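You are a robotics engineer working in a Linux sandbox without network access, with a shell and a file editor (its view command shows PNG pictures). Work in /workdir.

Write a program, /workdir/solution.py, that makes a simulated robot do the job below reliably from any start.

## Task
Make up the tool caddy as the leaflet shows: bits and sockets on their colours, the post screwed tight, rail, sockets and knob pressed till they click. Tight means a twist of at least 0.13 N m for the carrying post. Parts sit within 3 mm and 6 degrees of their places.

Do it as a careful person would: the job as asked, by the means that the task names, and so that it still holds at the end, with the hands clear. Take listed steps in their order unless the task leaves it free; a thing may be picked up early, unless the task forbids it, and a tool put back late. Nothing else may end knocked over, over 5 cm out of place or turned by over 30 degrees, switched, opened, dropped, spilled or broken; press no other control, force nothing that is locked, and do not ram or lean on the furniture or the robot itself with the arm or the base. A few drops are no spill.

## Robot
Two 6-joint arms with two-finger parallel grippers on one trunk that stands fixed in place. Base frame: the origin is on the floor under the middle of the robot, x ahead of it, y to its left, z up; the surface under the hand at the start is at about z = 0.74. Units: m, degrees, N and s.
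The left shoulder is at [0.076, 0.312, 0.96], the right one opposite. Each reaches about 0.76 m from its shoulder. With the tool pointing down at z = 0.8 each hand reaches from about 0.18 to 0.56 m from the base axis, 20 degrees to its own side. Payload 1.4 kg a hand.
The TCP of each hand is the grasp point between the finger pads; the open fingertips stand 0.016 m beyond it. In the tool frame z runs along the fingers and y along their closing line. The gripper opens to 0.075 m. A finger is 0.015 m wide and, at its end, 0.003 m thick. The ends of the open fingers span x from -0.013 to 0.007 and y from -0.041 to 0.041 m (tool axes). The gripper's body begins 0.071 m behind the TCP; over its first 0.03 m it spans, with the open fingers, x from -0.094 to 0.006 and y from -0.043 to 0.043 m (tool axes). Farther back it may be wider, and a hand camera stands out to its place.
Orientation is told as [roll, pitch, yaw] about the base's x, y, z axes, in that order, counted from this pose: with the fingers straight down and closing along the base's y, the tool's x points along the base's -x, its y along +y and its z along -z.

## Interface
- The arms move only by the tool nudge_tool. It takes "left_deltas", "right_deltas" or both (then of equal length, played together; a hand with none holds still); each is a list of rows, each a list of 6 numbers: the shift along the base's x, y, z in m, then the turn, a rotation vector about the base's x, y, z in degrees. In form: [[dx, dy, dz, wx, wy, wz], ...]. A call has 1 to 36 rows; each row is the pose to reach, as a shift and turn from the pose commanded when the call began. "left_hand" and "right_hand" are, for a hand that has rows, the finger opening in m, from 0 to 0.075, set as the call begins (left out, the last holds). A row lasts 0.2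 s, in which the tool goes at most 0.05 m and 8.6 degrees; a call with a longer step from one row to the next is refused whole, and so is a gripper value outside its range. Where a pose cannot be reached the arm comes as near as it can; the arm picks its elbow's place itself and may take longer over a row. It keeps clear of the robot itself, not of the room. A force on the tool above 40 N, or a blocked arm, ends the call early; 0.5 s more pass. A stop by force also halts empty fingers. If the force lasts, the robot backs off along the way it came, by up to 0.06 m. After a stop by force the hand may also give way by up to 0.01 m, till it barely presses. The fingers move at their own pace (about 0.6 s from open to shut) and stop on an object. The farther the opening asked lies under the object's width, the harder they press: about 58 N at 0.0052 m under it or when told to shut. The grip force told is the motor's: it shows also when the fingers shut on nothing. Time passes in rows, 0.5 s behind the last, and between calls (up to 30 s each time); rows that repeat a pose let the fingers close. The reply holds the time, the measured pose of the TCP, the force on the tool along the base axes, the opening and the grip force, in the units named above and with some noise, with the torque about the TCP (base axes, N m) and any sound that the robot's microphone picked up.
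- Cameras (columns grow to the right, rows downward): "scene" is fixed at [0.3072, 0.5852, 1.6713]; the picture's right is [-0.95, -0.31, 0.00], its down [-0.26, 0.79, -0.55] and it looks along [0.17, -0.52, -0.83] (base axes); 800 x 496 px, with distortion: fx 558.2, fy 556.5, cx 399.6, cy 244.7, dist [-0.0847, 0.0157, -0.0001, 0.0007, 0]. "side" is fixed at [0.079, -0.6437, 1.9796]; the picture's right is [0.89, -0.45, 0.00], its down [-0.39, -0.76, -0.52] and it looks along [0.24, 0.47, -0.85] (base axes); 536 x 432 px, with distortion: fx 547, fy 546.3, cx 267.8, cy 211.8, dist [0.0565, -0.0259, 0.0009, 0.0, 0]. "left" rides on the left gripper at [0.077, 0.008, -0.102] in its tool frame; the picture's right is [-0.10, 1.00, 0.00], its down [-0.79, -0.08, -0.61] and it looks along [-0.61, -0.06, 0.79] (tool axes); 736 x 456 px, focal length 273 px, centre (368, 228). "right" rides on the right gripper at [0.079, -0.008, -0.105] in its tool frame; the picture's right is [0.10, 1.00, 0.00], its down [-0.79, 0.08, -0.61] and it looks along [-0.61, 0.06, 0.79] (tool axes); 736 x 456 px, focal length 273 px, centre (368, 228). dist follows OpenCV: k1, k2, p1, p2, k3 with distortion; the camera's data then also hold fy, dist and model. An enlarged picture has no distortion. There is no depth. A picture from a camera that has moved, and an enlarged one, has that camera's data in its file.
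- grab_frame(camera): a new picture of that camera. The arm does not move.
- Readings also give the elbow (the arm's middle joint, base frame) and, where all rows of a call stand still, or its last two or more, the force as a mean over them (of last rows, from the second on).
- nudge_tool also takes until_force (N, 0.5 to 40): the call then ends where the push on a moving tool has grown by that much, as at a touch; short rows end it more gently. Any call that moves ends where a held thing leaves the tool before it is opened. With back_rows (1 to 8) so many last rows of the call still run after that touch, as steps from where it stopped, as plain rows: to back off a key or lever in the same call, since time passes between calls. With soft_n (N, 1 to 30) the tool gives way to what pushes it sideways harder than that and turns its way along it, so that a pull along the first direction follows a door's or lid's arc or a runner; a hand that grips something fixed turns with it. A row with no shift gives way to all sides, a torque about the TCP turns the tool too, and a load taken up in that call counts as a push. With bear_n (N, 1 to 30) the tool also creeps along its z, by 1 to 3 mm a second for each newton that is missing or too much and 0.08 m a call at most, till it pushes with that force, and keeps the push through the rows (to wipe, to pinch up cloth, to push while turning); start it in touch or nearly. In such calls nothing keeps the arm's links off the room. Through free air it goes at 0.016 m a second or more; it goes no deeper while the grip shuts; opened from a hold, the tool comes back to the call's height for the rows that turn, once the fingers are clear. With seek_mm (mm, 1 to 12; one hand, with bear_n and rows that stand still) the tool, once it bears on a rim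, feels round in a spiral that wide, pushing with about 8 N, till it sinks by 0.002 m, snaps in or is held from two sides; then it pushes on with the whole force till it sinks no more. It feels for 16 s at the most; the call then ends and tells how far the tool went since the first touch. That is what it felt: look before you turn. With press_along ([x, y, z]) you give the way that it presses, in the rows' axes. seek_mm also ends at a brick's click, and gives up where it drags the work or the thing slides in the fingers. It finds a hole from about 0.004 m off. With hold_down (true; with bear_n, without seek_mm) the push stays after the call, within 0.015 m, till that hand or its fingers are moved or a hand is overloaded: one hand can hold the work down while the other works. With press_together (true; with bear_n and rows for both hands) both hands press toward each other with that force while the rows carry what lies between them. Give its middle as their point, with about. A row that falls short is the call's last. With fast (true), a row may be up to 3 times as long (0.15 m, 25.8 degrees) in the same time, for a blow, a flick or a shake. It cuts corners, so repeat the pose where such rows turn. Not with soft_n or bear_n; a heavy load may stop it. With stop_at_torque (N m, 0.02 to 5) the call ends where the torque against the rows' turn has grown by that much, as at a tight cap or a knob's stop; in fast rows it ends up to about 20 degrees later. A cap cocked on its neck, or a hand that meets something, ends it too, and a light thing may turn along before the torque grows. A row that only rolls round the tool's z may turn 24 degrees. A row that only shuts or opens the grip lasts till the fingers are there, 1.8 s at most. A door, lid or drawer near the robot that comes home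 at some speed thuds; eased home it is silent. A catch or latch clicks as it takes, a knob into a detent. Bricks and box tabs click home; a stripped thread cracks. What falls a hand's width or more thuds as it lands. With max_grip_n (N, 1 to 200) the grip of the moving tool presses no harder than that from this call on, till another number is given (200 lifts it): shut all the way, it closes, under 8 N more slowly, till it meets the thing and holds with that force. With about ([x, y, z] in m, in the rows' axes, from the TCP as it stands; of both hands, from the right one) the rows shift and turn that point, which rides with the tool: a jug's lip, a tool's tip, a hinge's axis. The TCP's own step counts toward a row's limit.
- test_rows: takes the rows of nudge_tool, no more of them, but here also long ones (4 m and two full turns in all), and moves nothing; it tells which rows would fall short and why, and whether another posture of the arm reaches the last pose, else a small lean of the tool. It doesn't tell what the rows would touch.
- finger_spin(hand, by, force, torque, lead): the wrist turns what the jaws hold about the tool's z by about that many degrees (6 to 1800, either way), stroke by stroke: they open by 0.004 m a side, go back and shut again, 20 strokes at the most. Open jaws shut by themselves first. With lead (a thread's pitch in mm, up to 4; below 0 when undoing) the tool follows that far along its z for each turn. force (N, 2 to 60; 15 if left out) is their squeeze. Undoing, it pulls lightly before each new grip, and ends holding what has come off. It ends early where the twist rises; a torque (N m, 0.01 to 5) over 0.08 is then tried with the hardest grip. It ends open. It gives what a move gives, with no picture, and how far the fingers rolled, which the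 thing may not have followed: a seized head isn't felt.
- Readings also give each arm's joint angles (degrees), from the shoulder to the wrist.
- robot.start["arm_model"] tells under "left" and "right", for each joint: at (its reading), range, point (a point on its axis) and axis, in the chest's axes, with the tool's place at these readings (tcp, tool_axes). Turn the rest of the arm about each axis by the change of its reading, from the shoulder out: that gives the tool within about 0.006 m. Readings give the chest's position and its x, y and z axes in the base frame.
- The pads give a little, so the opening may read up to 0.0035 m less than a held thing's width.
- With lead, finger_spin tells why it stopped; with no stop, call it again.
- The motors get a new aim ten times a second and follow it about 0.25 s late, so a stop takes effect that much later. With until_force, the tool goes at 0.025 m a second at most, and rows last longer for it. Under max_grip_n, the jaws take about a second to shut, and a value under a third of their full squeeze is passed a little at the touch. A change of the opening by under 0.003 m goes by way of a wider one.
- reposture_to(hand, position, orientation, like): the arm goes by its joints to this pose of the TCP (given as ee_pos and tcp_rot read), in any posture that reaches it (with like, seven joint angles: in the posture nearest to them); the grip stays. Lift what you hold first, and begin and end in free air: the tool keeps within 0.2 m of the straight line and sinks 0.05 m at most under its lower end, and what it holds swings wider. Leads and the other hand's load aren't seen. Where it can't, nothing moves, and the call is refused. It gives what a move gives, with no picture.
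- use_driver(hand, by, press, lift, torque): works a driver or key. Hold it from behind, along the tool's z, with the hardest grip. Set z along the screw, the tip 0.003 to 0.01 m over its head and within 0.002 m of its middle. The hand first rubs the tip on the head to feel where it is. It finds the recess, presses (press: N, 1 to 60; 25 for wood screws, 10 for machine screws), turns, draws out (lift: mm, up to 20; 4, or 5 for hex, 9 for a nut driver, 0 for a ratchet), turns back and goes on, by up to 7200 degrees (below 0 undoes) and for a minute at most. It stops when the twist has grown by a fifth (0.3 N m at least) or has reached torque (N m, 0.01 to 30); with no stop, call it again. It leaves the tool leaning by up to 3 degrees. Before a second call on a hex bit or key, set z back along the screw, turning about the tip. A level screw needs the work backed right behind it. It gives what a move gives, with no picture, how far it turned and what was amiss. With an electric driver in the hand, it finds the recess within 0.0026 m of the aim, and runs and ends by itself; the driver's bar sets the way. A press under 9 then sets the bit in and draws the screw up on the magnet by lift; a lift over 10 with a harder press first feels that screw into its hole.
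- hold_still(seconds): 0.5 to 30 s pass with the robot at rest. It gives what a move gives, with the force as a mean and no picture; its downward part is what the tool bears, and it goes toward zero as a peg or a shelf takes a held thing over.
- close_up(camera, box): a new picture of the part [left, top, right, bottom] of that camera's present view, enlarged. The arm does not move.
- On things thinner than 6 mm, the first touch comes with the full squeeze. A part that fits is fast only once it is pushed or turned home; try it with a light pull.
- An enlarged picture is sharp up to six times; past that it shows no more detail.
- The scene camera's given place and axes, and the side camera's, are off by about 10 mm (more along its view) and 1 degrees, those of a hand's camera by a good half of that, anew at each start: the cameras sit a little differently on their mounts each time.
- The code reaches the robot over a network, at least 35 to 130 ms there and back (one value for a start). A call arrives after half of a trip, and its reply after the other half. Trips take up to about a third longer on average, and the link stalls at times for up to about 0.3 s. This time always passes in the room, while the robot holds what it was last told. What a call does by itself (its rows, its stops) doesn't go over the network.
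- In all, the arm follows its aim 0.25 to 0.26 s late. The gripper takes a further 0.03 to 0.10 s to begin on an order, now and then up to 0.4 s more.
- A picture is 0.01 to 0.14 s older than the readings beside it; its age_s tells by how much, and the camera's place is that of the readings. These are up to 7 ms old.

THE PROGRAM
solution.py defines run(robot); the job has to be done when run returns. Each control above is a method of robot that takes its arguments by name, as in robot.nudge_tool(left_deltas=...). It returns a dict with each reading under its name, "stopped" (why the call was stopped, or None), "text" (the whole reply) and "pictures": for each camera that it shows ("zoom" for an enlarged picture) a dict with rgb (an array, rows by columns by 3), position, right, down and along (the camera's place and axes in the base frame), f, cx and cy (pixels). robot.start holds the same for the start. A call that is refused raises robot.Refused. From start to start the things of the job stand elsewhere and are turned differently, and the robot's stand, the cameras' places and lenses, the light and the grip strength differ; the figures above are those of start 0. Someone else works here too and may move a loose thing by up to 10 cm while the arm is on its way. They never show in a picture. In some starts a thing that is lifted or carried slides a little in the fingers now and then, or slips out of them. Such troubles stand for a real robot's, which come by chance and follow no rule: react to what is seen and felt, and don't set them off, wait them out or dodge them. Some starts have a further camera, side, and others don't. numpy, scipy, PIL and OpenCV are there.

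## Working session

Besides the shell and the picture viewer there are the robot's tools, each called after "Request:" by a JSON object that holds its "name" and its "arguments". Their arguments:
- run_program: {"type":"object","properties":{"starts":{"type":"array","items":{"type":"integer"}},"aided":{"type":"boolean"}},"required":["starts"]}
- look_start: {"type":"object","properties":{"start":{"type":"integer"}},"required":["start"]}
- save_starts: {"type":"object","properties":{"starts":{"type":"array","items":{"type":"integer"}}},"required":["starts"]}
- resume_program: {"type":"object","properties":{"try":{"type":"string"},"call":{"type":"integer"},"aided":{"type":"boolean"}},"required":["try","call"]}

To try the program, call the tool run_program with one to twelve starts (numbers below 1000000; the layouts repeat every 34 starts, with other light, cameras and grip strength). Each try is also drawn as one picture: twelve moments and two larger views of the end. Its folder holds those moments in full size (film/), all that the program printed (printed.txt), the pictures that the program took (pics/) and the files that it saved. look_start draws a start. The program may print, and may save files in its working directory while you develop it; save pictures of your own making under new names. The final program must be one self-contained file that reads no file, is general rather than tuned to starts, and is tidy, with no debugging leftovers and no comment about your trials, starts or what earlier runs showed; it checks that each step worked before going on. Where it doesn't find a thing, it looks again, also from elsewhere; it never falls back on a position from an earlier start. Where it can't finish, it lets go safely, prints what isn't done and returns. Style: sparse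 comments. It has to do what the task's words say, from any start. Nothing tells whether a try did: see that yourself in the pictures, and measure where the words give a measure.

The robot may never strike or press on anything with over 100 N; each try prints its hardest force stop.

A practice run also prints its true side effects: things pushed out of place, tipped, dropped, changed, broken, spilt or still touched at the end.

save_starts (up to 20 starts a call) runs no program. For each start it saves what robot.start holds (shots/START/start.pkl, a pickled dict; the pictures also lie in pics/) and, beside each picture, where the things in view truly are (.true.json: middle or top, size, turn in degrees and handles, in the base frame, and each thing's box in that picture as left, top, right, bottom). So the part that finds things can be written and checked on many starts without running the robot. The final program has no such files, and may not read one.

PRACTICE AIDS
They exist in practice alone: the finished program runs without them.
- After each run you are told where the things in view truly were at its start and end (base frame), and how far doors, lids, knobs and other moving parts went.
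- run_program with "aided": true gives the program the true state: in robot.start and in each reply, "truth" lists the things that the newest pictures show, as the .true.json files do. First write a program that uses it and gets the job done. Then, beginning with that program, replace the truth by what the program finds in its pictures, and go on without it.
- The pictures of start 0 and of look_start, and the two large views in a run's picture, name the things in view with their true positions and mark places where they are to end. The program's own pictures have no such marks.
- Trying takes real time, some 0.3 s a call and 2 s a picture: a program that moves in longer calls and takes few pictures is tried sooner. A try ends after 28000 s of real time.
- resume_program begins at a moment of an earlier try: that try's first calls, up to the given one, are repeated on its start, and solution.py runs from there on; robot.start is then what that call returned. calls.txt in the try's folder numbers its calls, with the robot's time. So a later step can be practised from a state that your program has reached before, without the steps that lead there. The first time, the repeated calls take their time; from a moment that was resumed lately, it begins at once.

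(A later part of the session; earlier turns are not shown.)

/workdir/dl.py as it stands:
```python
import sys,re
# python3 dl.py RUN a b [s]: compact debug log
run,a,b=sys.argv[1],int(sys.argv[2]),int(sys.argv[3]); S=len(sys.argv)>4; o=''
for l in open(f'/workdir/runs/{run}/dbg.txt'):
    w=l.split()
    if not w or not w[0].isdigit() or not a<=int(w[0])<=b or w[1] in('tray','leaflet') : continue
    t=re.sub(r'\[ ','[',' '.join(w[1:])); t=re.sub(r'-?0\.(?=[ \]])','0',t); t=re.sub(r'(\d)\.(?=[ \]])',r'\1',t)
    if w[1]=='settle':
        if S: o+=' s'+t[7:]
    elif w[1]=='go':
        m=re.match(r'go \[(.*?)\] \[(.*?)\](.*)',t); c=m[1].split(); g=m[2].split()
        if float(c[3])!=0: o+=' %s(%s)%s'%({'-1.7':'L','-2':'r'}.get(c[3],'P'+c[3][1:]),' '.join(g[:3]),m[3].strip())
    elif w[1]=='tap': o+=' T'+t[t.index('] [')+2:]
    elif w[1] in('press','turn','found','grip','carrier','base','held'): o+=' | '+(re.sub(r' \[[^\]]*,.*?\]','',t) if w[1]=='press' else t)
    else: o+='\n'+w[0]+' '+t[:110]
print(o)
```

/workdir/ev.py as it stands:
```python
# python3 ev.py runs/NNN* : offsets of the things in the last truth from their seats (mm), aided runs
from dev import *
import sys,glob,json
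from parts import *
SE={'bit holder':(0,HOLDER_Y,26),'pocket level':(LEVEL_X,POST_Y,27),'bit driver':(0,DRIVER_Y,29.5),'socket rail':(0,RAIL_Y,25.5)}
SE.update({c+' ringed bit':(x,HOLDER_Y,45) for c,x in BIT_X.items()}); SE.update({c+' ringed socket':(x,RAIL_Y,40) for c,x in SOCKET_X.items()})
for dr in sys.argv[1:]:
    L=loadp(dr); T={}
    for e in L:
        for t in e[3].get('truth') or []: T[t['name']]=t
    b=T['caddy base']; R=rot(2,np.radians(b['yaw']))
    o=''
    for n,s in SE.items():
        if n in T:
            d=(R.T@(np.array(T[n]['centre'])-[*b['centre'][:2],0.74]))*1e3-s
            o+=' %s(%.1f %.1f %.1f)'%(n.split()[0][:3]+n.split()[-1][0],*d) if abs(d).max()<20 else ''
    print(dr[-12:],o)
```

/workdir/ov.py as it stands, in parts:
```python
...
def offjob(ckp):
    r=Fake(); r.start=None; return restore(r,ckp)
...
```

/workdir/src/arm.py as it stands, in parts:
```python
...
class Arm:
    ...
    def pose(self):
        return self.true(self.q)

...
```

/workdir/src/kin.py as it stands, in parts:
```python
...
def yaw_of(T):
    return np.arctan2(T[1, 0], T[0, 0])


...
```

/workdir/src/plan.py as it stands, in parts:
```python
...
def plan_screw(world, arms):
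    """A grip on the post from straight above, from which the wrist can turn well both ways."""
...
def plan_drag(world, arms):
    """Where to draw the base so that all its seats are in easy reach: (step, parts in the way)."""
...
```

Request:
{"name": "run_program", "arguments": {"starts": [110,111,112,113,114,115,116,117,118,119,120,121], "aided": true}}

```text
start 110: the program ran to its end; ended at 1967 s after 1383 calls; force stops 0; side effects: none; picture: runs/032_start110/film.png
truly, at the start (base frame, m): caddy base middle [0.513, -0.176, 0.757], turned -91.0 degrees; bit holder middle [0.329, -0.022, 0.75], turned 98.0 degrees; red ringed bit middle [0.456, 0.094, 0.769], turned -90.0 degrees; orange ringed bit middle [0.501, 0.13, 0.769], turned -90.0 degrees; yellow ringed bit middle [0.456, 0.202, 0.769], turned -90.0 degrees; green ringed bit middle [0.501, 0.166, 0.769], turned -90.0 degrees; blue ringed bit middle [0.501, 0.094, 0.769], turned -90.0 degrees; purple ringed bit middle [0.456, 0.166, 0.769], turned -90.0 degrees; white ringed bit middle [0.501, 0.202, 0.769], turned -90.0 degrees; black ringed bit middle [0.456, 0.13, 0.769], turned -90.0 degrees; pocket level middle [0.657, 0.152, 0.755], turned 92.0 degrees; bit driver middle [0.518, -0.521, 0.757], turned -90.0 degrees; socket rail middle [0.518, -0.369, 0.753], turned 0.0 degrees; red ringed socket middle [0.672, -0.419, 0.754], turned 120.0 degrees; orange ringed socket middle [0.338, -0.216, 0.754], turned -48.0 degrees; yellow ringed socket middle [0.346, -0.347, 0.754], turned 60.0 degrees
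truly, at the end (base frame, m): caddy base middle [0.463, -0.132, 0.757], turned -90.0 degrees; bit holder middle [0.401, -0.132, 0.766], turned -90.0 degrees; red ringed bit middle [0.401, -0.055, 0.785], turned -62.0 degrees; orange ringed bit middle [0.401, -0.077, 0.785], turned -136.0 degrees; yellow ringed bit middle [0.401, -0.099, 0.785], turned -140.0 degrees; green ringed bit middle [0.401, -0.121, 0.785], turned -154.0 degrees; blue ringed bit middle [0.401, -0.143, 0.785], turned -20.0 degrees; purple ringed bit middle [0.497, 0.146, 0.769], turned -68.0 degrees; white ringed bit middle [0.536, 0.191, 0.769], turned -67.0 degrees; black ringed bit middle [0.501, 0.11, 0.769], turned -98.0 degrees; pocket level middle [0.492, -0.06, 0.767], turned -91.0 degrees; bit driver middle [0.533, -0.132, 0.769], turned 180.0 degrees; socket rail middle [0.449, -0.131, 0.766], turned -91.0 degrees; red ringed socket middle [0.45, -0.041, 0.78], turned 168.0 degrees; orange ringed socket middle [0.45, -0.078, 0.78], turned 41.0 degrees; yellow ringed socket middle [0.449, -0.114, 0.78], turned -151.0 degrees
red bit: it is not where it was
red bit: it does not go in
red bit: it does not go in
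blue bit: it is not where it was
purple bit: it is not where it was
purple bit: it is not where it was
Stopping: the purple bit cannot be put in place
Not done: purple bit, white bit, black bit

start 111: the program ran to its end; ended at 1607 s after 1082 calls; force stops 0; side effects: none; picture: runs/032_start111/film.png
truly, at the start (base frame, m): caddy base middle [0.474, -0.173, 0.757], turned -14.0 degrees; bit holder middle [0.57, 0.119, 0.754], turned -87.0 degrees; red ringed bit middle [0.458, 0.069, 0.769], turned -87.0 degrees; orange ringed bit middle [0.501, 0.108, 0.769], turned -87.0 degrees; yellow ringed bit middle [0.452, 0.177, 0.769], turned -87.0 degrees; green ringed bit middle [0.499, 0.144, 0.769], turned -87.0 degrees; blue ringed bit middle [0.503, 0.072, 0.769], turned -87.0 degrees; purple ringed bit middle [0.454, 0.141, 0.769], turned -87.0 degrees; white ringed bit middle [0.496, 0.18, 0.769], turned -87.0 degrees; black ringed bit middle [0.456, 0.105, 0.769], turned -87.0 degrees; pocket level middle [0.531, 0.136, 0.755], turned 89.0 degrees; bit driver middle [0.518, -0.521, 0.757], turned -90.0 degrees; socket rail middle [0.518, -0.369, 0.753], turned 0.0 degrees; red ringed socket middle [0.669, -0.222, 0.754], turned -146.0 degrees; orange ringed socket middle [0.427, -0.47, 0.758], turned 99.0 degrees; yellow ringed socket middle [0.537, -0.638, 0.754], turned -57.0 degrees
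truly, at the end (base frame, m): caddy base middle [0.388, -0.105, 0.757], turned -14.0 degrees; bit holder middle [0.373, -0.165, 0.766], turned -14.0 degrees; red ringed bit middle [0.298, -0.146, 0.785], turned -105.0 degrees; orange ringed bit middle [0.319, -0.152, 0.785], turned 166.0 degrees; yellow ringed bit middle [0.341, -0.157, 0.785], turned -124.0 degrees; green ringed bit middle [0.362, -0.162, 0.785], turned -74.0 degrees; blue ringed bit middle [0.384, -0.168, 0.785], turned -53.0 degrees; purple ringed bit middle [0.405, -0.173, 0.785], turned -54.0 degrees; white ringed bit middle [0.426, -0.179, 0.785], turned -41.0 degrees; black ringed bit middle [0.447, -0.184, 0.785], turned -147.0 degrees; pocket level middle [0.325, -0.061, 0.767], turned -14.0 degrees; bit driver middle [0.405, -0.039, 0.769], turned -104.0 degrees; socket rail middle [0.385, -0.118, 0.766], turned -14.0 degrees; red ringed socket middle [0.298, -0.097, 0.78], turned -70.0 degrees; orange ringed socket middle [0.333, -0.106, 0.78], turned -55.0 degrees; yellow ringed socket middle [0.367, -0.114, 0.78], turned 138.0 degrees
red socket: it is not where it was
purple socket: it does not go in
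purple bit: it is not where it was
The caddy is made up.

start 112: the program ran to its end; ended at 1291 s after 820 calls; force stops 0; side effects: none; picture: runs/032_start112/film.png
truly, at the start (base frame, m): caddy base middle [0.519, 0.035, 0.757], turned -93.0 degrees; bit holder middle [0.546, 0.307, 0.754], turned -90.0 degrees; red ringed bit middle [0.431, 0.264, 0.769], turned -90.0 degrees; orange ringed bit middle [0.476, 0.3, 0.769], turned -90.0 degrees; yellow ringed bit middle [0.431, 0.372, 0.769], turned -90.0 degrees; green ringed bit middle [0.476, 0.336, 0.769], turned -90.0 degrees; blue ringed bit middle [0.476, 0.264, 0.769], turned -90.0 degrees; purple ringed bit middle [0.431, 0.336, 0.769], turned -90.0 degrees; white ringed bit middle [0.476, 0.372, 0.769], turned -90.0 degrees; black ringed bit middle [0.431, 0.3, 0.769], turned -90.0 degrees; pocket level middle [0.601, 0.298, 0.755], turned -86.0 degrees; bit driver middle [0.315, -0.234, 0.753], turned 160.0 degrees; socket rail middle [0.518, -0.169, 0.753], turned 0.0 degrees; red ringed socket middle [0.665, -0.085, 0.754], turned -151.0 degrees; orange ringed socket middle [0.355, 0.114, 0.754], turned -90.0 degrees; yellow ringed socket middle [0.527, -0.312, 0.758], turned 50.0 degrees
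truly, at the end (base frame, m): caddy base middle [0.433, 0.054, 0.757], turned -93.0 degrees; bit holder middle [0.371, 0.058, 0.766], turned -93.0 degrees; red ringed bit middle [0.374, 0.135, 0.785], turned -83.0 degrees; orange ringed bit middle [0.373, 0.113, 0.785], turned 178.0 degrees; yellow ringed bit middle [0.372, 0.091, 0.785], turned -173.0 degrees; green ringed bit middle [0.371, 0.069, 0.785], turned -113.0 degrees; blue ringed bit middle [0.37, 0.047, 0.785], turned 127.0 degrees; purple ringed bit middle [0.369, 0.025, 0.785], turned 177.0 degrees; white ringed bit middle [0.368, 0.003, 0.785], turned 97.0 degrees; black ringed bit middle [0.367, -0.019, 0.785], turned -144.0 degrees; pocket level middle [0.464, 0.125, 0.767], turned -93.0 degrees; bit driver middle [0.501, 0.051, 0.769], turned 177.0 degrees; socket rail middle [0.419, 0.055, 0.766], turned -93.0 degrees; red ringed socket middle [0.424, 0.145, 0.78], turned -116.0 degrees; orange ringed socket middle [0.422, 0.109, 0.781], turned 17.0 degrees; yellow ringed socket middle [0.42, 0.073, 0.78], turned -42.0 degrees
black bit: it is not where it was
The caddy is made up.

start 113: the program ran to its end; ended at 2479 s after 1579 calls; force stops 0; side effects: none; picture: runs/032_start113/film.png
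truly, at the start (base frame, m): caddy base middle [0.513, -0.117, 0.757], turned -92.0 degrees; bit holder middle [0.579, 0.148, 0.754], turned 113.0 degrees; red ringed bit middle [0.433, 0.11, 0.769], turned -90.0 degrees; orange ringed bit middle [0.478, 0.146, 0.769], turned -90.0 degrees; yellow ringed bit middle [0.433, 0.218, 0.769], turned -90.0 degrees; green ringed bit middle [0.478, 0.182, 0.769], turned -90.0 degrees; blue ringed bit middle [0.478, 0.11, 0.769], turned -90.0 degrees; purple ringed bit middle [0.433, 0.182, 0.769], turned -90.0 degrees; white ringed bit middle [0.478, 0.218, 0.769], turned -90.0 degrees; black ringed bit middle [0.433, 0.146, 0.769], turned -90.0 degrees; pocket level middle [0.709, 0.102, 0.751], turned -35.0 degrees; bit driver middle [0.419, -0.592, 0.753], turned -99.0 degrees; socket rail middle [0.518, -0.319, 0.753], turned 0.0 degrees; red ringed socket middle [0.56, -0.412, 0.758], turned -165.0 degrees; orange ringed socket middle [0.289, -0.443, 0.754], turned -36.0 degrees; yellow ringed socket middle [0.724, -0.469, 0.754], turned 41.0 degrees
truly, at the end (base frame, m): caddy base middle [0.447, -0.103, 0.757], turned -91.0 degrees; bit holder middle [0.385, -0.102, 0.766], turned -91.0 degrees; red ringed bit middle [0.386, -0.025, 0.785], turned -153.0 degrees; orange ringed bit middle [0.386, -0.047, 0.785], turned -164.0 degrees; yellow ringed bit middle [0.386, -0.069, 0.785], turned -151.0 degrees; green ringed bit middle [0.385, -0.091, 0.785], turned -173.0 degrees; blue ringed bit middle [0.385, -0.113, 0.785], turned -123.0 degrees; purple ringed bit middle [0.384, -0.135, 0.785], turned -166.0 degrees; white ringed bit middle [0.384, -0.157, 0.785], turned 177.0 degrees; black ringed bit middle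 [0.384, -0.179, 0.785], turned -54.0 degrees; pocket level middle [0.476, -0.031, 0.767], turned -91.0 degrees; bit driver middle [0.516, -0.105, 0.769], turned 179.0 degrees; socket rail middle [0.433, -0.102, 0.766], turned -91.0 degrees; red ringed socket middle [0.434, -0.012, 0.78], turned 97.0 degrees; orange ringed socket middle [0.434, -0.048, 0.78], turned 115.0 degrees; yellow ringed socket middle [0.433, -0.084, 0.78], turned 41.0 degrees
level: it is not where it was
knob: it has shifted
black bit: it has slid in the fingers
black bit: it does not go in
black bit: it does not go in
black bit: the base has shifted
black bit: the fingers did not get round it
black bit: it is not where it was
black bit: it is not where it was
black bit: it is not where it was
white bit: it is not where it was
black bit: it does not go in
black bit: it does not go in
The caddy is made up.

start 114: the program ran to its end; ended at 2555 s after 1627 calls; force stops 0; side effects: none; picture: runs/032_start114/film.png
truly, at the start (base frame, m): caddy base middle [0.516, 0.027, 0.757], turned -91.0 degrees; bit holder middle [0.548, 0.303, 0.754], turned -90.0 degrees; red ringed bit middle [0.433, 0.26, 0.769], turned -90.0 degrees; orange ringed bit middle [0.478, 0.296, 0.769], turned -90.0 degrees; yellow ringed bit middle [0.433, 0.368, 0.769], turned -90.0 degrees; green ringed bit middle [0.478, 0.332, 0.769], turned -90.0 degrees; blue ringed bit middle [0.478, 0.26, 0.769], turned -90.0 degrees; purple ringed bit middle [0.433, 0.332, 0.769], turned -90.0 degrees; white ringed bit middle [0.478, 0.368, 0.769], turned -90.0 degrees; black ringed bit middle [0.433, 0.296, 0.769], turned -90.0 degrees; pocket level middle [0.68, 0.233, 0.751], turned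 -103.0 degrees; bit driver middle [0.26, -0.126, 0.753], turned 49.0 degrees; socket rail middle [0.518, -0.169, 0.753], turned 0.0 degrees; red ringed socket middle [0.687, -0.2, 0.754], turned 61.0 degrees; orange ringed socket middle [0.693, -0.304, 0.754], turned 62.0 degrees; yellow ringed socket middle [0.685, 0.069, 0.754], turned -131.0 degrees
truly, at the end (base frame, m): caddy base middle [0.434, 0.043, 0.757], turned -91.0 degrees; bit holder middle [0.372, 0.045, 0.766], turned -91.0 degrees; red ringed bit middle [0.373, 0.122, 0.785], turned -82.0 degrees; orange ringed bit middle [0.373, 0.1, 0.785], turned -180.0 degrees; yellow ringed bit middle [0.372, 0.078, 0.785], turned -172.0 degrees; green ringed bit middle [0.372, 0.056, 0.785], turned -123.0 degrees; blue ringed bit middle [0.372, 0.034, 0.785], turned -119.0 degrees; purple ringed bit middle [0.371, 0.012, 0.785], turned 170.0 degrees; white ringed bit middle [0.371, -0.01, 0.785], turned 147.0 degrees; black ringed bit middle [0.371, -0.032, 0.785], turned 149.0 degrees; pocket level middle [0.463, 0.115, 0.767], turned 89.0 degrees; bit driver middle [0.502, 0.042, 0.769], turned 179.0 degrees; socket rail middle [0.42, 0.043, 0.766], turned -91.0 degrees; red ringed socket middle [0.421, 0.133, 0.78], turned 100.0 degrees; orange ringed socket middle [0.42, 0.097, 0.78], turned 70.0 degrees; yellow ringed socket middle [0.42, 0.061, 0.78], turned -131.0 degrees
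rail: it has slid in the fingers
rail: it has slid in the fingers
rail: it has slid in the fingers
orange socket: it does not go in
green socket: it slipped out of the fingers
green socket: it slipped out of the fingers
green socket: stopped in row 1 (right hand): the held thing left the tool; the commanded pose is now the measured one
green socket: it does not go in
green socket: it does not go in
green socket: it does not go in
green socket: it does not go in
white bit: it has slid in the fingers
white bit: it has slid in the fingers
black bit: it does not go in
The caddy is made up.

start 115: the program ran to its end; ended at 2457 s after 1707 calls; force stops 0; side effects: none; picture: runs/032_start115/film.png
truly, at the start (base frame, m): caddy base middle [0.581, -0.121, 0.757], turned 82.0 degrees; bit holder middle [0.617, 0.178, 0.754], turned -90.0 degrees; red ringed bit middle [0.502, 0.135, 0.769], turned -90.0 degrees; orange ringed bit middle [0.547, 0.171, 0.769], turned -90.0 degrees; yellow ringed bit middle [0.502, 0.243, 0.769], turned -90.0 degrees; green ringed bit middle [0.547, 0.207, 0.769], turned -90.0 degrees; blue ringed bit middle [0.547, 0.135, 0.769], turned -90.0 degrees; purple ringed bit middle [0.502, 0.207, 0.769], turned -90.0 degrees; white ringed bit middle [0.547, 0.243, 0.769], turned -90.0 degrees; black ringed bit middle [0.502, 0.171, 0.769], turned -90.0 degrees; pocket level middle [0.668, 0.256, 0.755], turned -92.0 degrees; bit driver middle [0.649, -0.596, 0.753], turned -116.0 degrees; socket rail middle [0.568, -0.319, 0.753], turned 0.0 degrees; red ringed socket middle [0.442, -0.228, 0.754], turned -172.0 degrees; orange ringed socket middle [0.685, -0.359, 0.758], turned 67.0 degrees; yellow ringed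 socket middle [0.665, -0.468, 0.758], turned -21.0 degrees
truly, at the end (base frame, m): caddy base middle [0.373, -0.072, 0.757], turned 82.0 degrees; bit holder middle [0.433, -0.081, 0.766], turned 82.0 degrees; red ringed bit middle [0.422, -0.157, 0.785], turned -127.0 degrees; orange ringed bit middle [0.426, -0.135, 0.785], turned -153.0 degrees; yellow ringed bit middle [0.429, -0.113, 0.785], turned -90.0 degrees; green ringed bit middle [0.432, -0.091, 0.785], turned 88.0 degrees; blue ringed bit middle [0.435, -0.069, 0.785], turned 97.0 degrees; purple ringed bit middle [0.453, -0.029, 0.781], turned 139.0 degrees; white ringed bit middle [0.417, -0.001, 0.761], turned 174.0 degrees; black ringed bit middle [0.444, -0.004, 0.785], turned 74.0 degrees; pocket level middle [0.335, -0.139, 0.767], turned -98.0 degrees; bit driver middle [0.304, -0.061, 0.769], turned -8.0 degrees; socket rail middle [0.386, -0.074, 0.766], turned 82.0 degrees; red ringed socket middle [0.374, -0.163, 0.78], turned -61.0 degrees; orange ringed socket middle [0.379, -0.127, 0.78], turned 109.0 degrees; yellow ringed socket middle [0.384, -0.091, 0.78], turned 11.0 degrees
level: the fingers did not get round it
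driver: it is not where it was
driver: it is not where it was
red socket: the fingers did not get round it
yellow socket: it does not go in
purple bit: it has slid in the fingers
purple bit: it has slid in the fingers
purple bit: it is not where it was
purple bit: it is not where it was
purple bit: it is not where it was
white bit: it does not go in
white bit: it does not go in
white bit: it has slid in the fingers
Not done: purple bit, white bit

start 116: the program ran to its end; ended at 312 s after 182 calls; force stops 0; side effects: none; picture: runs/032_start116/film.png
truly, at the start (base frame, m): caddy base middle [0.518, -0.072, 0.757], turned -90.0 degrees; bit holder middle [0.539, 0.228, 0.754], turned 96.0 degrees; red ringed bit middle [0.446, 0.172, 0.769], turned -87.0 degrees; orange ringed bit middle [0.489, 0.21, 0.769], turned -87.0 degrees; yellow ringed bit middle [0.44, 0.28, 0.769], turned -87.0 degrees; green ringed bit middle [0.487, 0.246, 0.769], turned -87.0 degrees; blue ringed bit middle [0.491, 0.174, 0.769], turned -87.0 degrees; purple ringed bit middle [0.442, 0.244, 0.769], turned -87.0 degrees; white ringed bit middle [0.485, 0.282, 0.769], turned -87.0 degrees; black ringed bit middle [0.444, 0.208, 0.769], turned -87.0 degrees; pocket level middle [0.615, 0.284, 0.755], turned 63.0 degrees; bit driver middle [0.518, -0.421, 0.757], turned -90.0 degrees; socket rail middle [0.518, -0.269, 0.753], turned 0.0 degrees; red ringed socket middle [0.362, -0.114, 0.754], turned 160.0 degrees; orange ringed socket middle [0.797, -0.309, 0.754], turned -142.0 degrees; yellow ringed socket middle [0.647, -0.179, 0.754], turned -151.0 degrees
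truly, at the end (base frame, m): caddy base middle [0.453, -0.09, 0.757], turned -91.0 degrees; bit holder middle [0.539, 0.228, 0.754], turned 96.0 degrees; red ringed bit middle [0.446, 0.172, 0.769], turned -87.0 degrees; orange ringed bit middle [0.489, 0.21, 0.769], turned -87.0 degrees; yellow ringed bit middle [0.44, 0.28, 0.769], turned -87.0 degrees; green ringed bit middle [0.487, 0.246, 0.769], turned -87.0 degrees; blue ringed bit middle [0.491, 0.174, 0.769], turned -87.0 degrees; purple ringed bit middle [0.442, 0.244, 0.769], turned -87.0 degrees; white ringed bit middle [0.485, 0.282, 0.769], turned -87.0 degrees; black ringed bit middle [0.444, 0.208, 0.769], turned -87.0 degrees; pocket level middle [0.482, -0.018, 0.767], turned -91.0 degrees; bit driver middle [0.521, -0.09, 0.769], turned 179.0 degrees; socket rail middle [0.518, -0.269, 0.753], turned 0.0 degrees; red ringed socket middle [0.311, 0.014, 0.754], turned 160.0 degrees; orange ringed socket middle [0.797, -0.309, 0.754], turned -142.0 degrees; yellow ringed socket middle [0.647, -0.179, 0.754], turned -151.0 degrees
Stopping: the post cannot be put in place
Not done: post, knob, rail, red socket, orange socket, yellow socket, green socket, blue socket, purple socket, holder, red bit, orange bit, yellow bit, green bit, blue bit, purple bit, white bit, black bit

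start 117: the program ran to its end; ended at 1651 s after 1121 calls; force stops 0; side effects: none; picture: runs/032_start117/film.png
truly, at the start (base frame, m): caddy base middle [0.405, -0.109, 0.757], turned -17.0 degrees; bit holder middle [0.686, 0.075, 0.75], turned -91.0 degrees; red ringed bit middle [0.433, 0.11, 0.769], turned -90.0 degrees; orange ringed bit middle [0.478, 0.146, 0.769], turned -90.0 degrees; yellow ringed bit middle [0.433, 0.218, 0.769], turned -90.0 degrees; green ringed bit middle [0.478, 0.182, 0.769], turned -90.0 degrees; blue ringed bit middle [0.478, 0.11, 0.769], turned -90.0 degrees; purple ringed bit middle [0.433, 0.182, 0.769], turned -90.0 degrees; white ringed bit middle [0.478, 0.218, 0.769], turned -90.0 degrees; black ringed bit middle [0.433, 0.146, 0.769], turned -90.0 degrees; pocket level middle [0.619, 0.227, 0.755], turned -107.0 degrees; bit driver middle [0.518, -0.471, 0.757], turned -90.0 degrees; socket rail middle [0.518, -0.319, 0.753], turned 0.0 degrees; red ringed socket middle [0.455, -0.401, 0.758], turned -44.0 degrees; orange ringed socket middle [0.458, -0.268, 0.754], turned -52.0 degrees; yellow ringed socket middle [0.486, -0.556, 0.754], turned -69.0 degrees
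truly, at the end (base frame, m): caddy base middle [0.405, -0.109, 0.757], turned -17.0 degrees; bit holder middle [0.387, -0.169, 0.766], turned -17.0 degrees; red ringed bit middle [0.314, -0.146, 0.785], turned -158.0 degrees; orange ringed bit middle [0.334, -0.153, 0.785], turned -29.0 degrees; yellow ringed bit middle [0.355, -0.159, 0.785], turned -110.0 degrees; green ringed bit middle [0.376, -0.165, 0.785], turned -88.0 degrees; blue ringed bit middle [0.398, -0.172, 0.785], turned -66.0 degrees; purple ringed bit middle [0.419, -0.178, 0.785], turned -27.0 degrees; white ringed bit middle [0.44, -0.184, 0.785], turned -88.0 degrees; black ringed bit middle [0.461, -0.191, 0.785], turned -46.0 degrees; pocket level middle [0.345, -0.062, 0.767], turned -17.0 degrees; bit driver middle [0.425, -0.043, 0.769], turned -107.0 degrees; socket rail middle [0.401, -0.122, 0.766], turned -17.0 degrees; red ringed socket middle [0.315, -0.096, 0.78], turned 31.0 degrees; orange ringed socket middle [0.349, -0.107, 0.78], turned 42.0 degrees; yellow ringed socket middle [0.384, -0.117, 0.78], turned 146.0 degrees
rail: it has slid in the fingers
rail: it has slid in the fingers
rail: it has slid in the fingers
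rail: it has slid in the fingers
blue socket: the fingers did not get round it
yellow bit: the fingers did not get round it
white bit: it has shifted
black bit: it has shifted
The caddy is made up.

start 118: the program ran to its end; ended at 454 s after 260 calls; force stops 0; side effects: none; picture: runs/032_start118/film.png
truly, at the start (base frame, m): caddy base middle [0.501, -0.068, 0.757], turned -89.0 degrees; bit holder middle [0.294, 0.1, 0.75], turned -69.0 degrees; red ringed bit middle [0.434, 0.159, 0.769], turned -90.0 degrees; orange ringed bit middle [0.479, 0.195, 0.769], turned -90.0 degrees; yellow ringed bit middle [0.434, 0.267, 0.769], turned -90.0 degrees; green ringed bit middle [0.479, 0.231, 0.769], turned -90.0 degrees; blue ringed bit middle [0.479, 0.159, 0.769], turned -90.0 degrees; purple ringed bit middle [0.434, 0.231, 0.769], turned -90.0 degrees; white ringed bit middle [0.479, 0.267, 0.769], turned -90.0 degrees; black ringed bit middle [0.434, 0.195, 0.769], turned -90.0 degrees; pocket level middle [0.723, 0.232, 0.751], turned 75.0 degrees; bit driver middle [0.327, -0.182, 0.753], turned 12.0 degrees; socket rail middle [0.518, -0.269, 0.753], turned 0.0 degrees; red ringed socket middle [0.561, -0.547, 0.754], turned -32.0 degrees; orange ringed socket middle [0.621, -0.362, 0.758], turned 19.0 degrees; yellow ringed socket middle [0.322, -0.319, 0.754], turned -94.0 degrees
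truly, at the end (base frame, m): caddy base middle [0.466, -0.084, 0.757], turned -89.0 degrees; bit holder middle [0.294, 0.1, 0.75], turned -69.0 degrees; red ringed bit middle [0.434, 0.159, 0.769], turned -90.0 degrees; orange ringed bit middle [0.479, 0.195, 0.769], turned -90.0 degrees; yellow ringed bit middle [0.434, 0.267, 0.769], turned -90.0 degrees; green ringed bit middle [0.479, 0.231, 0.769], turned -90.0 degrees; blue ringed bit middle [0.479, 0.159, 0.769], turned -90.0 degrees; purple ringed bit middle [0.434, 0.231, 0.769], turned -90.0 degrees; white ringed bit middle [0.479, 0.267, 0.769], turned -90.0 degrees; black ringed bit middle [0.434, 0.195, 0.769], turned -90.0 degrees; pocket level middle [0.492, -0.011, 0.767], turned -89.0 degrees; bit driver middle [0.535, -0.083, 0.769], turned -179.0 degrees; socket rail middle [0.518, -0.269, 0.753], turned 0.0 degrees; red ringed socket middle [0.561, -0.547, 0.754], turned -32.0 degrees; orange ringed socket middle [0.621, -0.362, 0.758], turned 19.0 degrees; yellow ringed socket middle [0.322, -0.319, 0.754], turned -94.0 degrees
Stopping: the post cannot be put in place
Not done: post, knob, rail, red socket, orange socket, yellow socket, green socket, blue socket, purple socket, holder, red bit, orange bit, yellow bit, green bit, blue bit, purple bit, white bit, black bit

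start 119: the program ran to its end; ended at 1284 s after 813 calls; force stops 0; side effects: none; picture: runs/032_start119/film.png
truly, at the start (base frame, m): caddy base middle [0.435, 0.03, 0.757], turned -19.0 degrees; bit holder middle [0.548, 0.322, 0.754], turned 89.0 degrees; red ringed bit middle [0.442, 0.263, 0.769], turned -90.0 degrees; orange ringed bit middle [0.487, 0.3, 0.769], turned -90.0 degrees; yellow ringed bit middle [0.441, 0.371, 0.769], turned -90.0 degrees; green ringed bit middle [0.487, 0.336, 0.769], turned -90.0 degrees; blue ringed bit middle [0.487, 0.264, 0.769], turned -90.0 degrees; purple ringed bit middle [0.442, 0.335, 0.769], turned -90.0 degrees; white ringed bit middle [0.486, 0.372, 0.769], turned -90.0 degrees; black ringed bit middle [0.442, 0.299, 0.769], turned -90.0 degrees; pocket level middle [0.609, 0.121, 0.751], turned -89.0 degrees; bit driver middle [0.518, -0.321, 0.757], turned -90.0 degrees; socket rail middle [0.504, -0.158, 0.753], turned 173.0 degrees; red ringed socket middle [0.733, -0.281, 0.754], turned 107.0 degrees; orange ringed socket middle [0.485, -0.423, 0.754], turned -117.0 degrees; yellow ringed socket middle [0.666, -0.068, 0.754], turned -77.0 degrees
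truly, at the end (base frame, m): caddy base middle [0.434, 0.031, 0.757], turned -19.0 degrees; bit holder middle [0.413, -0.028, 0.766], turned -19.0 degrees; red ringed bit middle [0.34, -0.002, 0.785], turned -118.0 degrees; orange ringed bit middle [0.361, -0.01, 0.785], turned -109.0 degrees; yellow ringed bit middle [0.381, -0.017, 0.785], turned -151.0 degrees; green ringed bit middle [0.402, -0.024, 0.785], turned -129.0 degrees; blue ringed bit middle [0.423, -0.031, 0.785], turned -119.0 degrees; purple ringed bit middle [0.444, -0.038, 0.785], turned -130.0 degrees; white ringed bit middle [0.465, -0.046, 0.785], turned -122.0 degrees; black ringed bit middle [0.486, -0.053, 0.785], turned -108.0 degrees; pocket level middle [0.375, 0.081, 0.767], turned 161.0 degrees; bit driver middle [0.458, 0.095, 0.769], turned -109.0 degrees; socket rail middle [0.429, 0.017, 0.766], turned -19.0 degrees; red ringed socket middle [0.344, 0.047, 0.781], turned -153.0 degrees; orange ringed socket middle [0.379, 0.035, 0.785], turned 33.0 degrees; yellow ringed socket middle [0.412, 0.023, 0.78], turned -61.0 degrees
knob: it does not go in
yellow socket: it has slid in the fingers
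red bit: the base is not where it was
The caddy is made up.

start 120: the program ran to its end; ended at 1733 s after 1126 calls; force stops 0; side effects: none; picture: runs/032_start120/film.png
truly, at the start (base frame, m): caddy base middle [0.568, -0.022, 0.757], turned -90.0 degrees; bit holder middle [0.598, 0.253, 0.754], turned -90.0 degrees; red ringed bit middle [0.483, 0.21, 0.769], turned -90.0 degrees; orange ringed bit middle [0.528, 0.246, 0.769], turned -90.0 degrees; yellow ringed bit middle [0.483, 0.318, 0.769], turned -90.0 degrees; green ringed bit middle [0.528, 0.282, 0.769], turned -90.0 degrees; blue ringed bit middle [0.528, 0.21, 0.769], turned -90.0 degrees; purple ringed bit middle [0.483, 0.282, 0.769], turned -90.0 degrees; white ringed bit middle [0.528, 0.318, 0.769], turned -90.0 degrees; black ringed bit middle [0.483, 0.246, 0.769], turned -90.0 degrees; pocket level middle [0.791, 0.281, 0.751], turned 142.0 degrees; bit driver middle [0.568, -0.371, 0.757], turned -90.0 degrees; socket rail middle [0.568, -0.219, 0.753], turned 0.0 degrees; red ringed socket middle [0.393, 0.036, 0.754], turned -45.0 degrees; orange ringed socket middle [0.373, -0.033, 0.754], turned -120.0 degrees; yellow ringed socket middle [0.576, -0.277, 0.758], turned 154.0 degrees
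truly, at the end (base frame, m): caddy base middle [0.433, -0.042, 0.757], turned -92.0 degrees; bit holder middle [0.37, -0.04, 0.766], turned -92.0 degrees; red ringed bit middle [0.373, 0.037, 0.785], turned 178.0 degrees; orange ringed bit middle [0.372, 0.015, 0.785], turned -92.0 degrees; yellow ringed bit middle [0.371, -0.007, 0.785], turned 108.0 degrees; green ringed bit middle [0.37, -0.029, 0.785], turned -132.0 degrees; blue ringed bit middle [0.37, -0.051, 0.785], turned -142.0 degrees; purple ringed bit middle [0.369, -0.073, 0.785], turned -152.0 degrees; white ringed bit middle [0.368, -0.095, 0.785], turned 178.0 degrees; black ringed bit middle [0.368, -0.117, 0.785], turned -160.0 degrees; pocket level middle [0.463, 0.028, 0.767], turned 88.0 degrees; bit driver middle [0.502, -0.046, 0.769], turned 179.0 degrees; socket rail middle [0.419, -0.042, 0.766], turned -92.0 degrees; red ringed socket middle [0.421, 0.048, 0.78], turned -19.0 degrees; orange ringed socket middle [0.42, 0.012, 0.78], turned -101.0 degrees; yellow ringed socket middle [0.419, -0.024, 0.78], turned 162.0 degrees
base: it is not where it was
level: it has shifted
level: it has shifted
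level: the fingers did not get round it
holder: it slipped out of the fingers
holder: stopped in row 1 (left hand): the held thing left the tool; the commanded pose is now the measured one
holder: it slipped out of the fingers
holder: stopped in row 1 (left hand): the held thing left the tool; the commanded pose is now the measured one
The caddy is made up.

start 121: the program ran to its end; ended at 1465 s after 873 calls; force stops 0; side effects: none; picture: runs/032_start121/film.png
truly, at the start (base frame, m): caddy base middle [0.477, -0.116, 0.757], turned -86.0 degrees; bit holder middle [0.548, 0.153, 0.754], turned -90.0 degrees; red ringed bit middle [0.433, 0.11, 0.769], turned -90.0 degrees; orange ringed bit middle [0.478, 0.146, 0.769], turned -90.0 degrees; yellow ringed bit middle [0.433, 0.218, 0.769], turned -90.0 degrees; green ringed bit middle [0.478, 0.182, 0.769], turned -90.0 degrees; blue ringed bit middle [0.478, 0.11, 0.769], turned -90.0 degrees; purple ringed bit middle [0.433, 0.182, 0.769], turned -90.0 degrees; white ringed bit middle [0.478, 0.218, 0.769], turned -90.0 degrees; black ringed bit middle [0.433, 0.146, 0.769], turned -90.0 degrees; pocket level middle [0.364, 0.319, 0.751], turned -135.0 degrees; bit driver middle [0.518, -0.471, 0.757], turned -90.0 degrees; socket rail middle [0.518, -0.319, 0.753], turned 0.0 degrees; red ringed socket middle [0.336, -0.467, 0.754], turned 11.0 degrees; orange ringed socket middle [0.298, -0.4, 0.754], turned 115.0 degrees; yellow ringed socket middle [0.415, -0.43, 0.758], turned -90.0 degrees
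truly, at the end (base frame, m): caddy base middle [0.437, -0.101, 0.757], turned -85.0 degrees; bit holder middle [0.375, -0.106, 0.766], turned -85.0 degrees; red ringed bit middle [0.368, -0.029, 0.785], turned 164.0 degrees; orange ringed bit middle [0.37, -0.051, 0.785], turned 176.0 degrees; yellow ringed bit middle [0.372, -0.073, 0.785], turned -145.0 degrees; green ringed bit middle [0.374, -0.095, 0.785], turned -110.0 degrees; blue ringed bit middle [0.375, -0.117, 0.785], turned -93.0 degrees; purple ringed bit middle [0.377, -0.138, 0.785], turned -164.0 degrees; white ringed bit middle [0.379, -0.16, 0.785], turned -128.0 degrees; black ringed bit middle [0.381, -0.182, 0.785], turned -146.0 degrees; pocket level middle [0.458, -0.027, 0.767], turned 95.0 degrees; bit driver middle [0.505, -0.095, 0.769], turned -175.0 degrees; socket rail middle [0.423, -0.102, 0.766], turned -85.0 degrees; red ringed socket middle [0.416, -0.013, 0.78], turned -162.0 degrees; orange ringed socket middle [0.419, -0.049, 0.78], turned -127.0 degrees; yellow ringed socket middle [0.422, -0.084, 0.78], turned 79.0 degrees
yellow socket: it does not go in
holder: the base has shifted
holder: it does not go in
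holder: it does not go in
holder: it does not go in
holder: the base has shifted
black bit: it has shifted
The caddy is made up.
```

```bash
cd /workdir; cat d2.sh; python3 ev.py runs/032* | cut -c1-260; for s in 116 118; do echo "--- $s"; grep -v "settle\|  go " runs/032_start$s/dbg.txt | tail -12 | cut -c1-150; grep "found post" runs/032_start$s/dbg.txt; done
```

```text
# d2.sh RUN a b : filtered log
python3 dl.py $1 ${2:-60} ${3:-9999} | grep -v '^[0-9]* \(bits\|sightings\|==\|block\|strays\)' | sed 's/| found [^|]*//g; s/| base \(0.9\|1.0\)[^]]*\]//g' | cut -c1-${W:-480}
032_start110  bith(-0.0 0.0 0.0) pocl(-0.0 1.0 0.0) bitd(0.0 0.0 -0.5) socr(-1.0 -0.0 0.5) redb(-0.0 0.0 0.0) orab(-0.0 0.0 0.0) yelb(-0.0 0.0 0.0) greb(-0.0 0.0 0.0) blub(-0.0 0.0 0.0) reds(0.0 1.0 0.0) oras(0.6 1.0 0.0) yels(0.2 -0.0 0.0)
032_start111  bith(-0.0 0.2 0.0) pocl(0.2 -0.5 0.0) bitd(0.5 -1.8 -0.5) socr(0.2 0.7 0.5) redb(-0.4 0.4 0.0) orab(-0.6 -0.3 0.0) yelb(-0.0 0.2 0.0) greb(-0.4 0.4 0.0) blub(0.4 -0.1 0.0) purb(-0.1 0.1 0.0) whib(-0.2 -0.6 0.0) blab(-0.6 -0.4 0.0) reds(1.7 -0.0 0
032_start112  bith(-0.7 -0.1 0.0) pocl(-0.5 -0.8 0.0) bitd(-0.6 -1.9 -0.5) socr(-0.3 -0.0 0.5) redb(-0.8 -1.2 0.0) orab(-0.8 -1.0 0.0) yelb(-0.8 -0.9 0.0) greb(-0.7 -0.7 0.0) blub(-0.7 -0.5 0.0) purb(-0.7 -0.4 0.0) whib(-0.7 -0.2 0.0) blab(-0.6 -0.1 0.0) reds(
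032_start113  bith(0.1 -0.0 0.0) pocl(-0.5 -0.3 0.0) bitd(0.8 -1.0 -0.5) socr(-0.8 -0.0 0.5) redb(0.1 -0.4 0.0) orab(0.1 0.0 0.0) yelb(0.1 0.4 0.0) greb(0.1 -0.2 0.0) blub(0.1 0.2 0.0) purb(0.1 -0.4 0.0) whib(0.1 -0.0 0.0) blab(0.1 0.3 0.0) reds(0.2 -0.6 0.0) 
032_start114  bith(-0.9 -0.0 0.0) pocl(-0.5 -0.3 0.0) bitd(-0.2 -2.0 -0.5) socr(0.2 0.0 0.5) redb(-0.9 -0.4 0.0) orab(-0.9 0.0 0.0) yelb(-0.9 -0.6 0.0) greb(-0.9 -0.2 0.0) blub(-0.9 0.2 0.0) purb(-0.9 -0.4 0.0) whib(-0.9 -0.1 0.0) blab(-0.9 0.3 0.0) reds(1.2 -
032_start115  bith(-0.6 1.3 0.0) pocl(0.4 0.3 0.0) bitd(1.3 -0.1 -0.5) socr(-0.2 0.8 0.5) redb(-0.4 1.6 0.0) orab(-0.0 0.7 0.0) yelb(0.2 0.8 0.0) greb(0.4 0.9 0.0) blub(0.6 1.0 0.0) blab(0.2 1.2 0.0) reds(1.0 0.3 0.0) oras(1.0 0.4 0.0) yels(0.9 0.5 0.0)
032_start116  pocl(-0.5 -0.3 0.0) bitd(-1.2 -2.0 -0.5)
032_start117  bith(0.3 -0.6 0.0) pocl(0.9 -0.6 0.0) bitd(-0.2 -1.0 -0.5) socr(-0.0 0.4 0.5) redb(0.8 0.0 0.0) orab(-0.0 -0.8 0.0) yelb(-0.2 -0.4 0.0) greb(-0.4 -0.0 0.0) blub(0.7 -0.3 0.0) purb(0.6 0.1 0.0) whib(0.4 0.5 0.0) blab(0.5 -0.0 0.0) reds(1.1 0.1 0.0
032_start118  pocl(-0.5 -0.7 0.0) bitd(0.2 -1.0 -0.5)
032_start119  bith(-0.6 -0.6 0.0) pocl(-0.1 0.1 0.0) bitd(1.9 -1.7 -0.5) socr(-0.2 -0.9 0.5) redb(-1.1 0.2 0.0) orab(-0.7 -0.5 0.0) yelb(-1.5 -0.6 0.0) greb(-1.4 -0.4 0.0) blub(-1.2 -0.2 0.0) purb(-1.1 0.0 0.0) whib(-0.6 -0.7 0.0) blab(-0.5 -0.5 0.0) reds(0.7 
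032_start120  bith(0.2 -1.0 0.0) pocl(1.0 -0.5 0.0) bitd(1.6 -0.9 -0.5) socr(0.5 0.0 0.5) redb(0.1 -0.7 0.0) orab(0.2 -1.0 0.0) yelb(0.2 -1.2 0.0) greb(0.2 -1.4 0.0) blub(0.2 -0.6 0.0) purb(0.2 -0.9 0.0) whib(0.2 -1.1 0.0) blab(0.2 -0.3 0.0) reds(1.5 -1.1 0.0)
032_start121  bith(-0.4 -0.2 0.0) pocl(0.1 -0.6 0.0) bitd(-0.1 -1.7 -0.5) socr(-0.2 -0.0 0.5) redb(-0.7 -0.5 0.0) orab(-0.6 -0.4 0.0) yelb(-0.6 -0.3 0.0) greb(-0.5 -0.2 0.0) blub(-0.5 -1.2 0.0) purb(-1.4 -1.0 0.0) whib(-1.3 -0.9 0.0) blab(-1.2 -0.8 0.0) reds(1
--- 116
 147    base 0.95 283 [ 0.8  1.   1.2 -0.4  0.2  0.1]
 147    seated driver 0.49 [-1.2 -0.9  0.5  0.   1.4 -0.2]
 147 == driver t=229 cpu=76 MB=276
 147 take post right -1.5 final tilt 23 [ 0.586 -0.309  0.743]
 151    sight 0.52 [-0.9 -0.1 -0.2 -0.  -0.  -0. ]
 158    grip 20.9 of 22.6 [ 0.8 -0.3 -0.2 -0.   0.1  0.1]
 162    held first 0.76
 162    held 0.76 176 [-0.   1.1 -0.9 -0.1  0.1 -0. ]
 162    base 0.96 317 [ 1.  -1.9  0.4 -0.3  0.2 -0.2]
 180    base 0.94 318 [ 0.2 -0.1  0.5 -0.2  0.2  0.2]
 180    seated post 0.61 [-0.3  0.6  5.3 -0.3  0.1 -0. ]
 180 STOP the post cannot be put in place 
  63 found post 0.57 [-0.    -0.001  1.     0.586 -0.309  0.743]
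--- 118
 230    base 0.94 284 [-1.4 -0.8  1.9 -0.4  0.   0.3]
 230    seated driver 0.49 [-0.4 -1.1  0.9  0.3  1.4 -0. ]
 230 == driver t=385 cpu=134 MB=258
 230 take post right -1.5 final tilt 23 [ 0.58  -0.318  0.745]
 234    sight 0.50 [-0.1 -1.4 -0.5 -0.1 -0.  -0. ]
 244    grip 20.4 of 22.6 [ 0.9 -0.6  1.7  0.   0.   0.2]
 248    held first 0.81
 248    held 0.81 166 [ 0.3  0.7 -0.3  0.2  0.4 -0. ]
 248    base 0.96 329 [ 0.8 -1.3  0.5 -0.2  0.3  0. ]
 258    base 0.95 319 [ 0.7  0.1  0.5 -0.3  0.2 -0.2]
 258    seated post 0.62 [-0.2  0.7  5.2 -0.3 -0.  -0. ]
 258 STOP the post cannot be put in place 
  62 found post 0.59 [ 0.     0.001  1.     0.581 -0.318  0.744]
  87 found post 0.62 [-0.002  0.003  1.     0.584 -0.319  0.742]
 135 found post 0.60 [-0.001  0.001  1.     0.58  -0.318  0.745]
```

```bash
cd /workdir; for s in 116 118; do echo "--- $s"; grep "drag\|take base\|find base" runs/032_start$s/dbg.txt | cut -c1-150; done; cat bench.py | head -40; cat > t15.py <<'E'
from bench import *
for dr in sys.argv[1:]:
    f=max(glob.glob(dr+'/ck_*.pkl'),key=lambda f:int(f.split('_')[-1][:-4]))
    J=offjob(f); W,arms=J.world,J.arms
    print(W.base.pose[:2,3],[ (t.name,t.pose[:2,3].round(3),round(np.degrees(yaw_of(t.pose)))) for t in W.trays])
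    print(plan_drag(W,arms))
    W.post.pose=W.base.pose@W.post.seat; W.post.fitted=True
    print(plan_screw(W,arms), [np.hypot(W.post.pose[0,3]-.06,W.post.pose[1,3]-y) for y in (.3,-.3)])
E
python3 t15.py runs/032_start11[68]
```

```text
--- 116
  63 drag [-0.07 -0.02] ['red socket']
  80 drag [-0.07 -0.02] []
  80 take base right -0.6 staging tilt 0 [ 0.509 -0.064  0.74 ]
--- 118
  87 find base 0.83 [-0.8  0.9 -1.4 -0.   0.   0.2]
 135 find base 0.83 [ 0.2 -0.5 -0.6  0.   0.  -0.1]
 135 drag [-0.04 -0.02] []
 135 take base right -0.5 staging tilt 0 [ 0.489 -0.068  0.74 ]
# python3 bench.py [-p] dirs... : run take_stock offline on the survey pictures
from ov import *
import world as wm, debug
from t6 import topdown, TN
def survey_of(dr):
    ck=min(glob.glob(dr+'/ck_*.pkl'),key=lambda f:int(f.split('_')[-1][:-4])); n=int(ck.split('_')[-1][:-4]); L=loadp(dr); J=offjob(ck)
    V=[getview(J,L,e[0]) for e in L[1:] if e[0]<=n and 'path' in e[3]]
    return J,V,truth(int(dr.split('start')[-1])%34)
def err(t,T):
    n=TN.get(t.name,t.name.replace(' ',' ringed '))
    if n not in T or t.pose is None: return None
    return np.linalg.norm(t.middle[:2]-T[n]['centre'][:2])*1e3
if __name__=='__main__':
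    ims=[]; pics='-p' in sys.argv
    for dr in [a for a in sys.argv[1:] if a[0]!='-']:
        J,V,T=survey_of(dr); W=World(); W.base.pose=J.world.base.pose; S={}; t0=time.time()
        wm.log=lambda *a:S.__setitem__(a[1],a[2]) if a[0]=='found' else S.setdefault('m',[]).append(a[0][0]+a[0][-3:]) if a[0][:4]!='bits' else None
        W.take_stock(V); o=''
        for t in (W.holder,W.rail,W.driver,W.level,W.knob,*W.sockets,W.post):
            e=err(t,T); o+=' %s%s%s'%(t.name[:2],S.get(t.name,'')[1:],'!' if t.pose is None else '' if e is None else '(%.0f)'%e)
        eb=[err(b,T) for b in W.bits]
        print(dr[-3:],''.join(S['m']),o,'bits',max(99 if e is None else round(e) for e in eb),'%.0fs'%(time.time()-t0),flush=True)
        if pics: im=topdown(W,V); cv2.putText(im,dr[-3:],(5,20),0,.7,(255,255,255),2); ims.append(im[20:400,40:700])
    if pics:
        while len(ims)%2: ims.append(ims[0]*0)
        cv2.imwrite('o.png',np.vstack([np.hstack(ims[i:i+2]) for i in range(0,len(ims),2)]))
[ 0.4446 -0.0804] [('tray', array([0.518, 0.226]), 4), ('tray', array([ 0.511, -0.341]), 1)]
(None, [])
None [np.float64(0.5613059284418735), np.float64(0.4672650973828815)]
[ 0.454  -0.0825] [('tray', array([0.51 , 0.208]), 0), ('tray', array([ 0.509, -0.351]), 0)]
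(None, [])
None [np.float64(0.5691856912111122), np.float64(0.47499916016347604)]
```

```bash
cd /workdir; grep -n "==" runs/032_start110/dbg.txt | awk '{print $2,$4,$5}' | tr '\n' ';'; echo; W=420 bash d2.sh runs/032_start110 560 760 | head -40
```

```text
64 survey t=82;102 base t=157;147 level t=227;175 driver t=263;295 post t=489;315 knob t=517;370 rail t=611;396 red socket;422 orange socket;455 yellow socket;479 green socket;523 blue socket;570 purple socket;590 holder t=965;705 red bit;729 orange bit;755 yellow bit;779 green bit;882 blue bit;Traceback (most recent call last):
  File "/workdir/dl.py", line 4, in <module>
    for l in open(f'/workdir/runs/{run}/dbg.txt'):
             ~~~~^^^^^^^^^^^^^^^^^^^^^^^^^^^^^^^^
FileNotFoundError: [Errno 2] No such file or directory: '/workdir/runs/runs/032_start110/dbg.txt'
```

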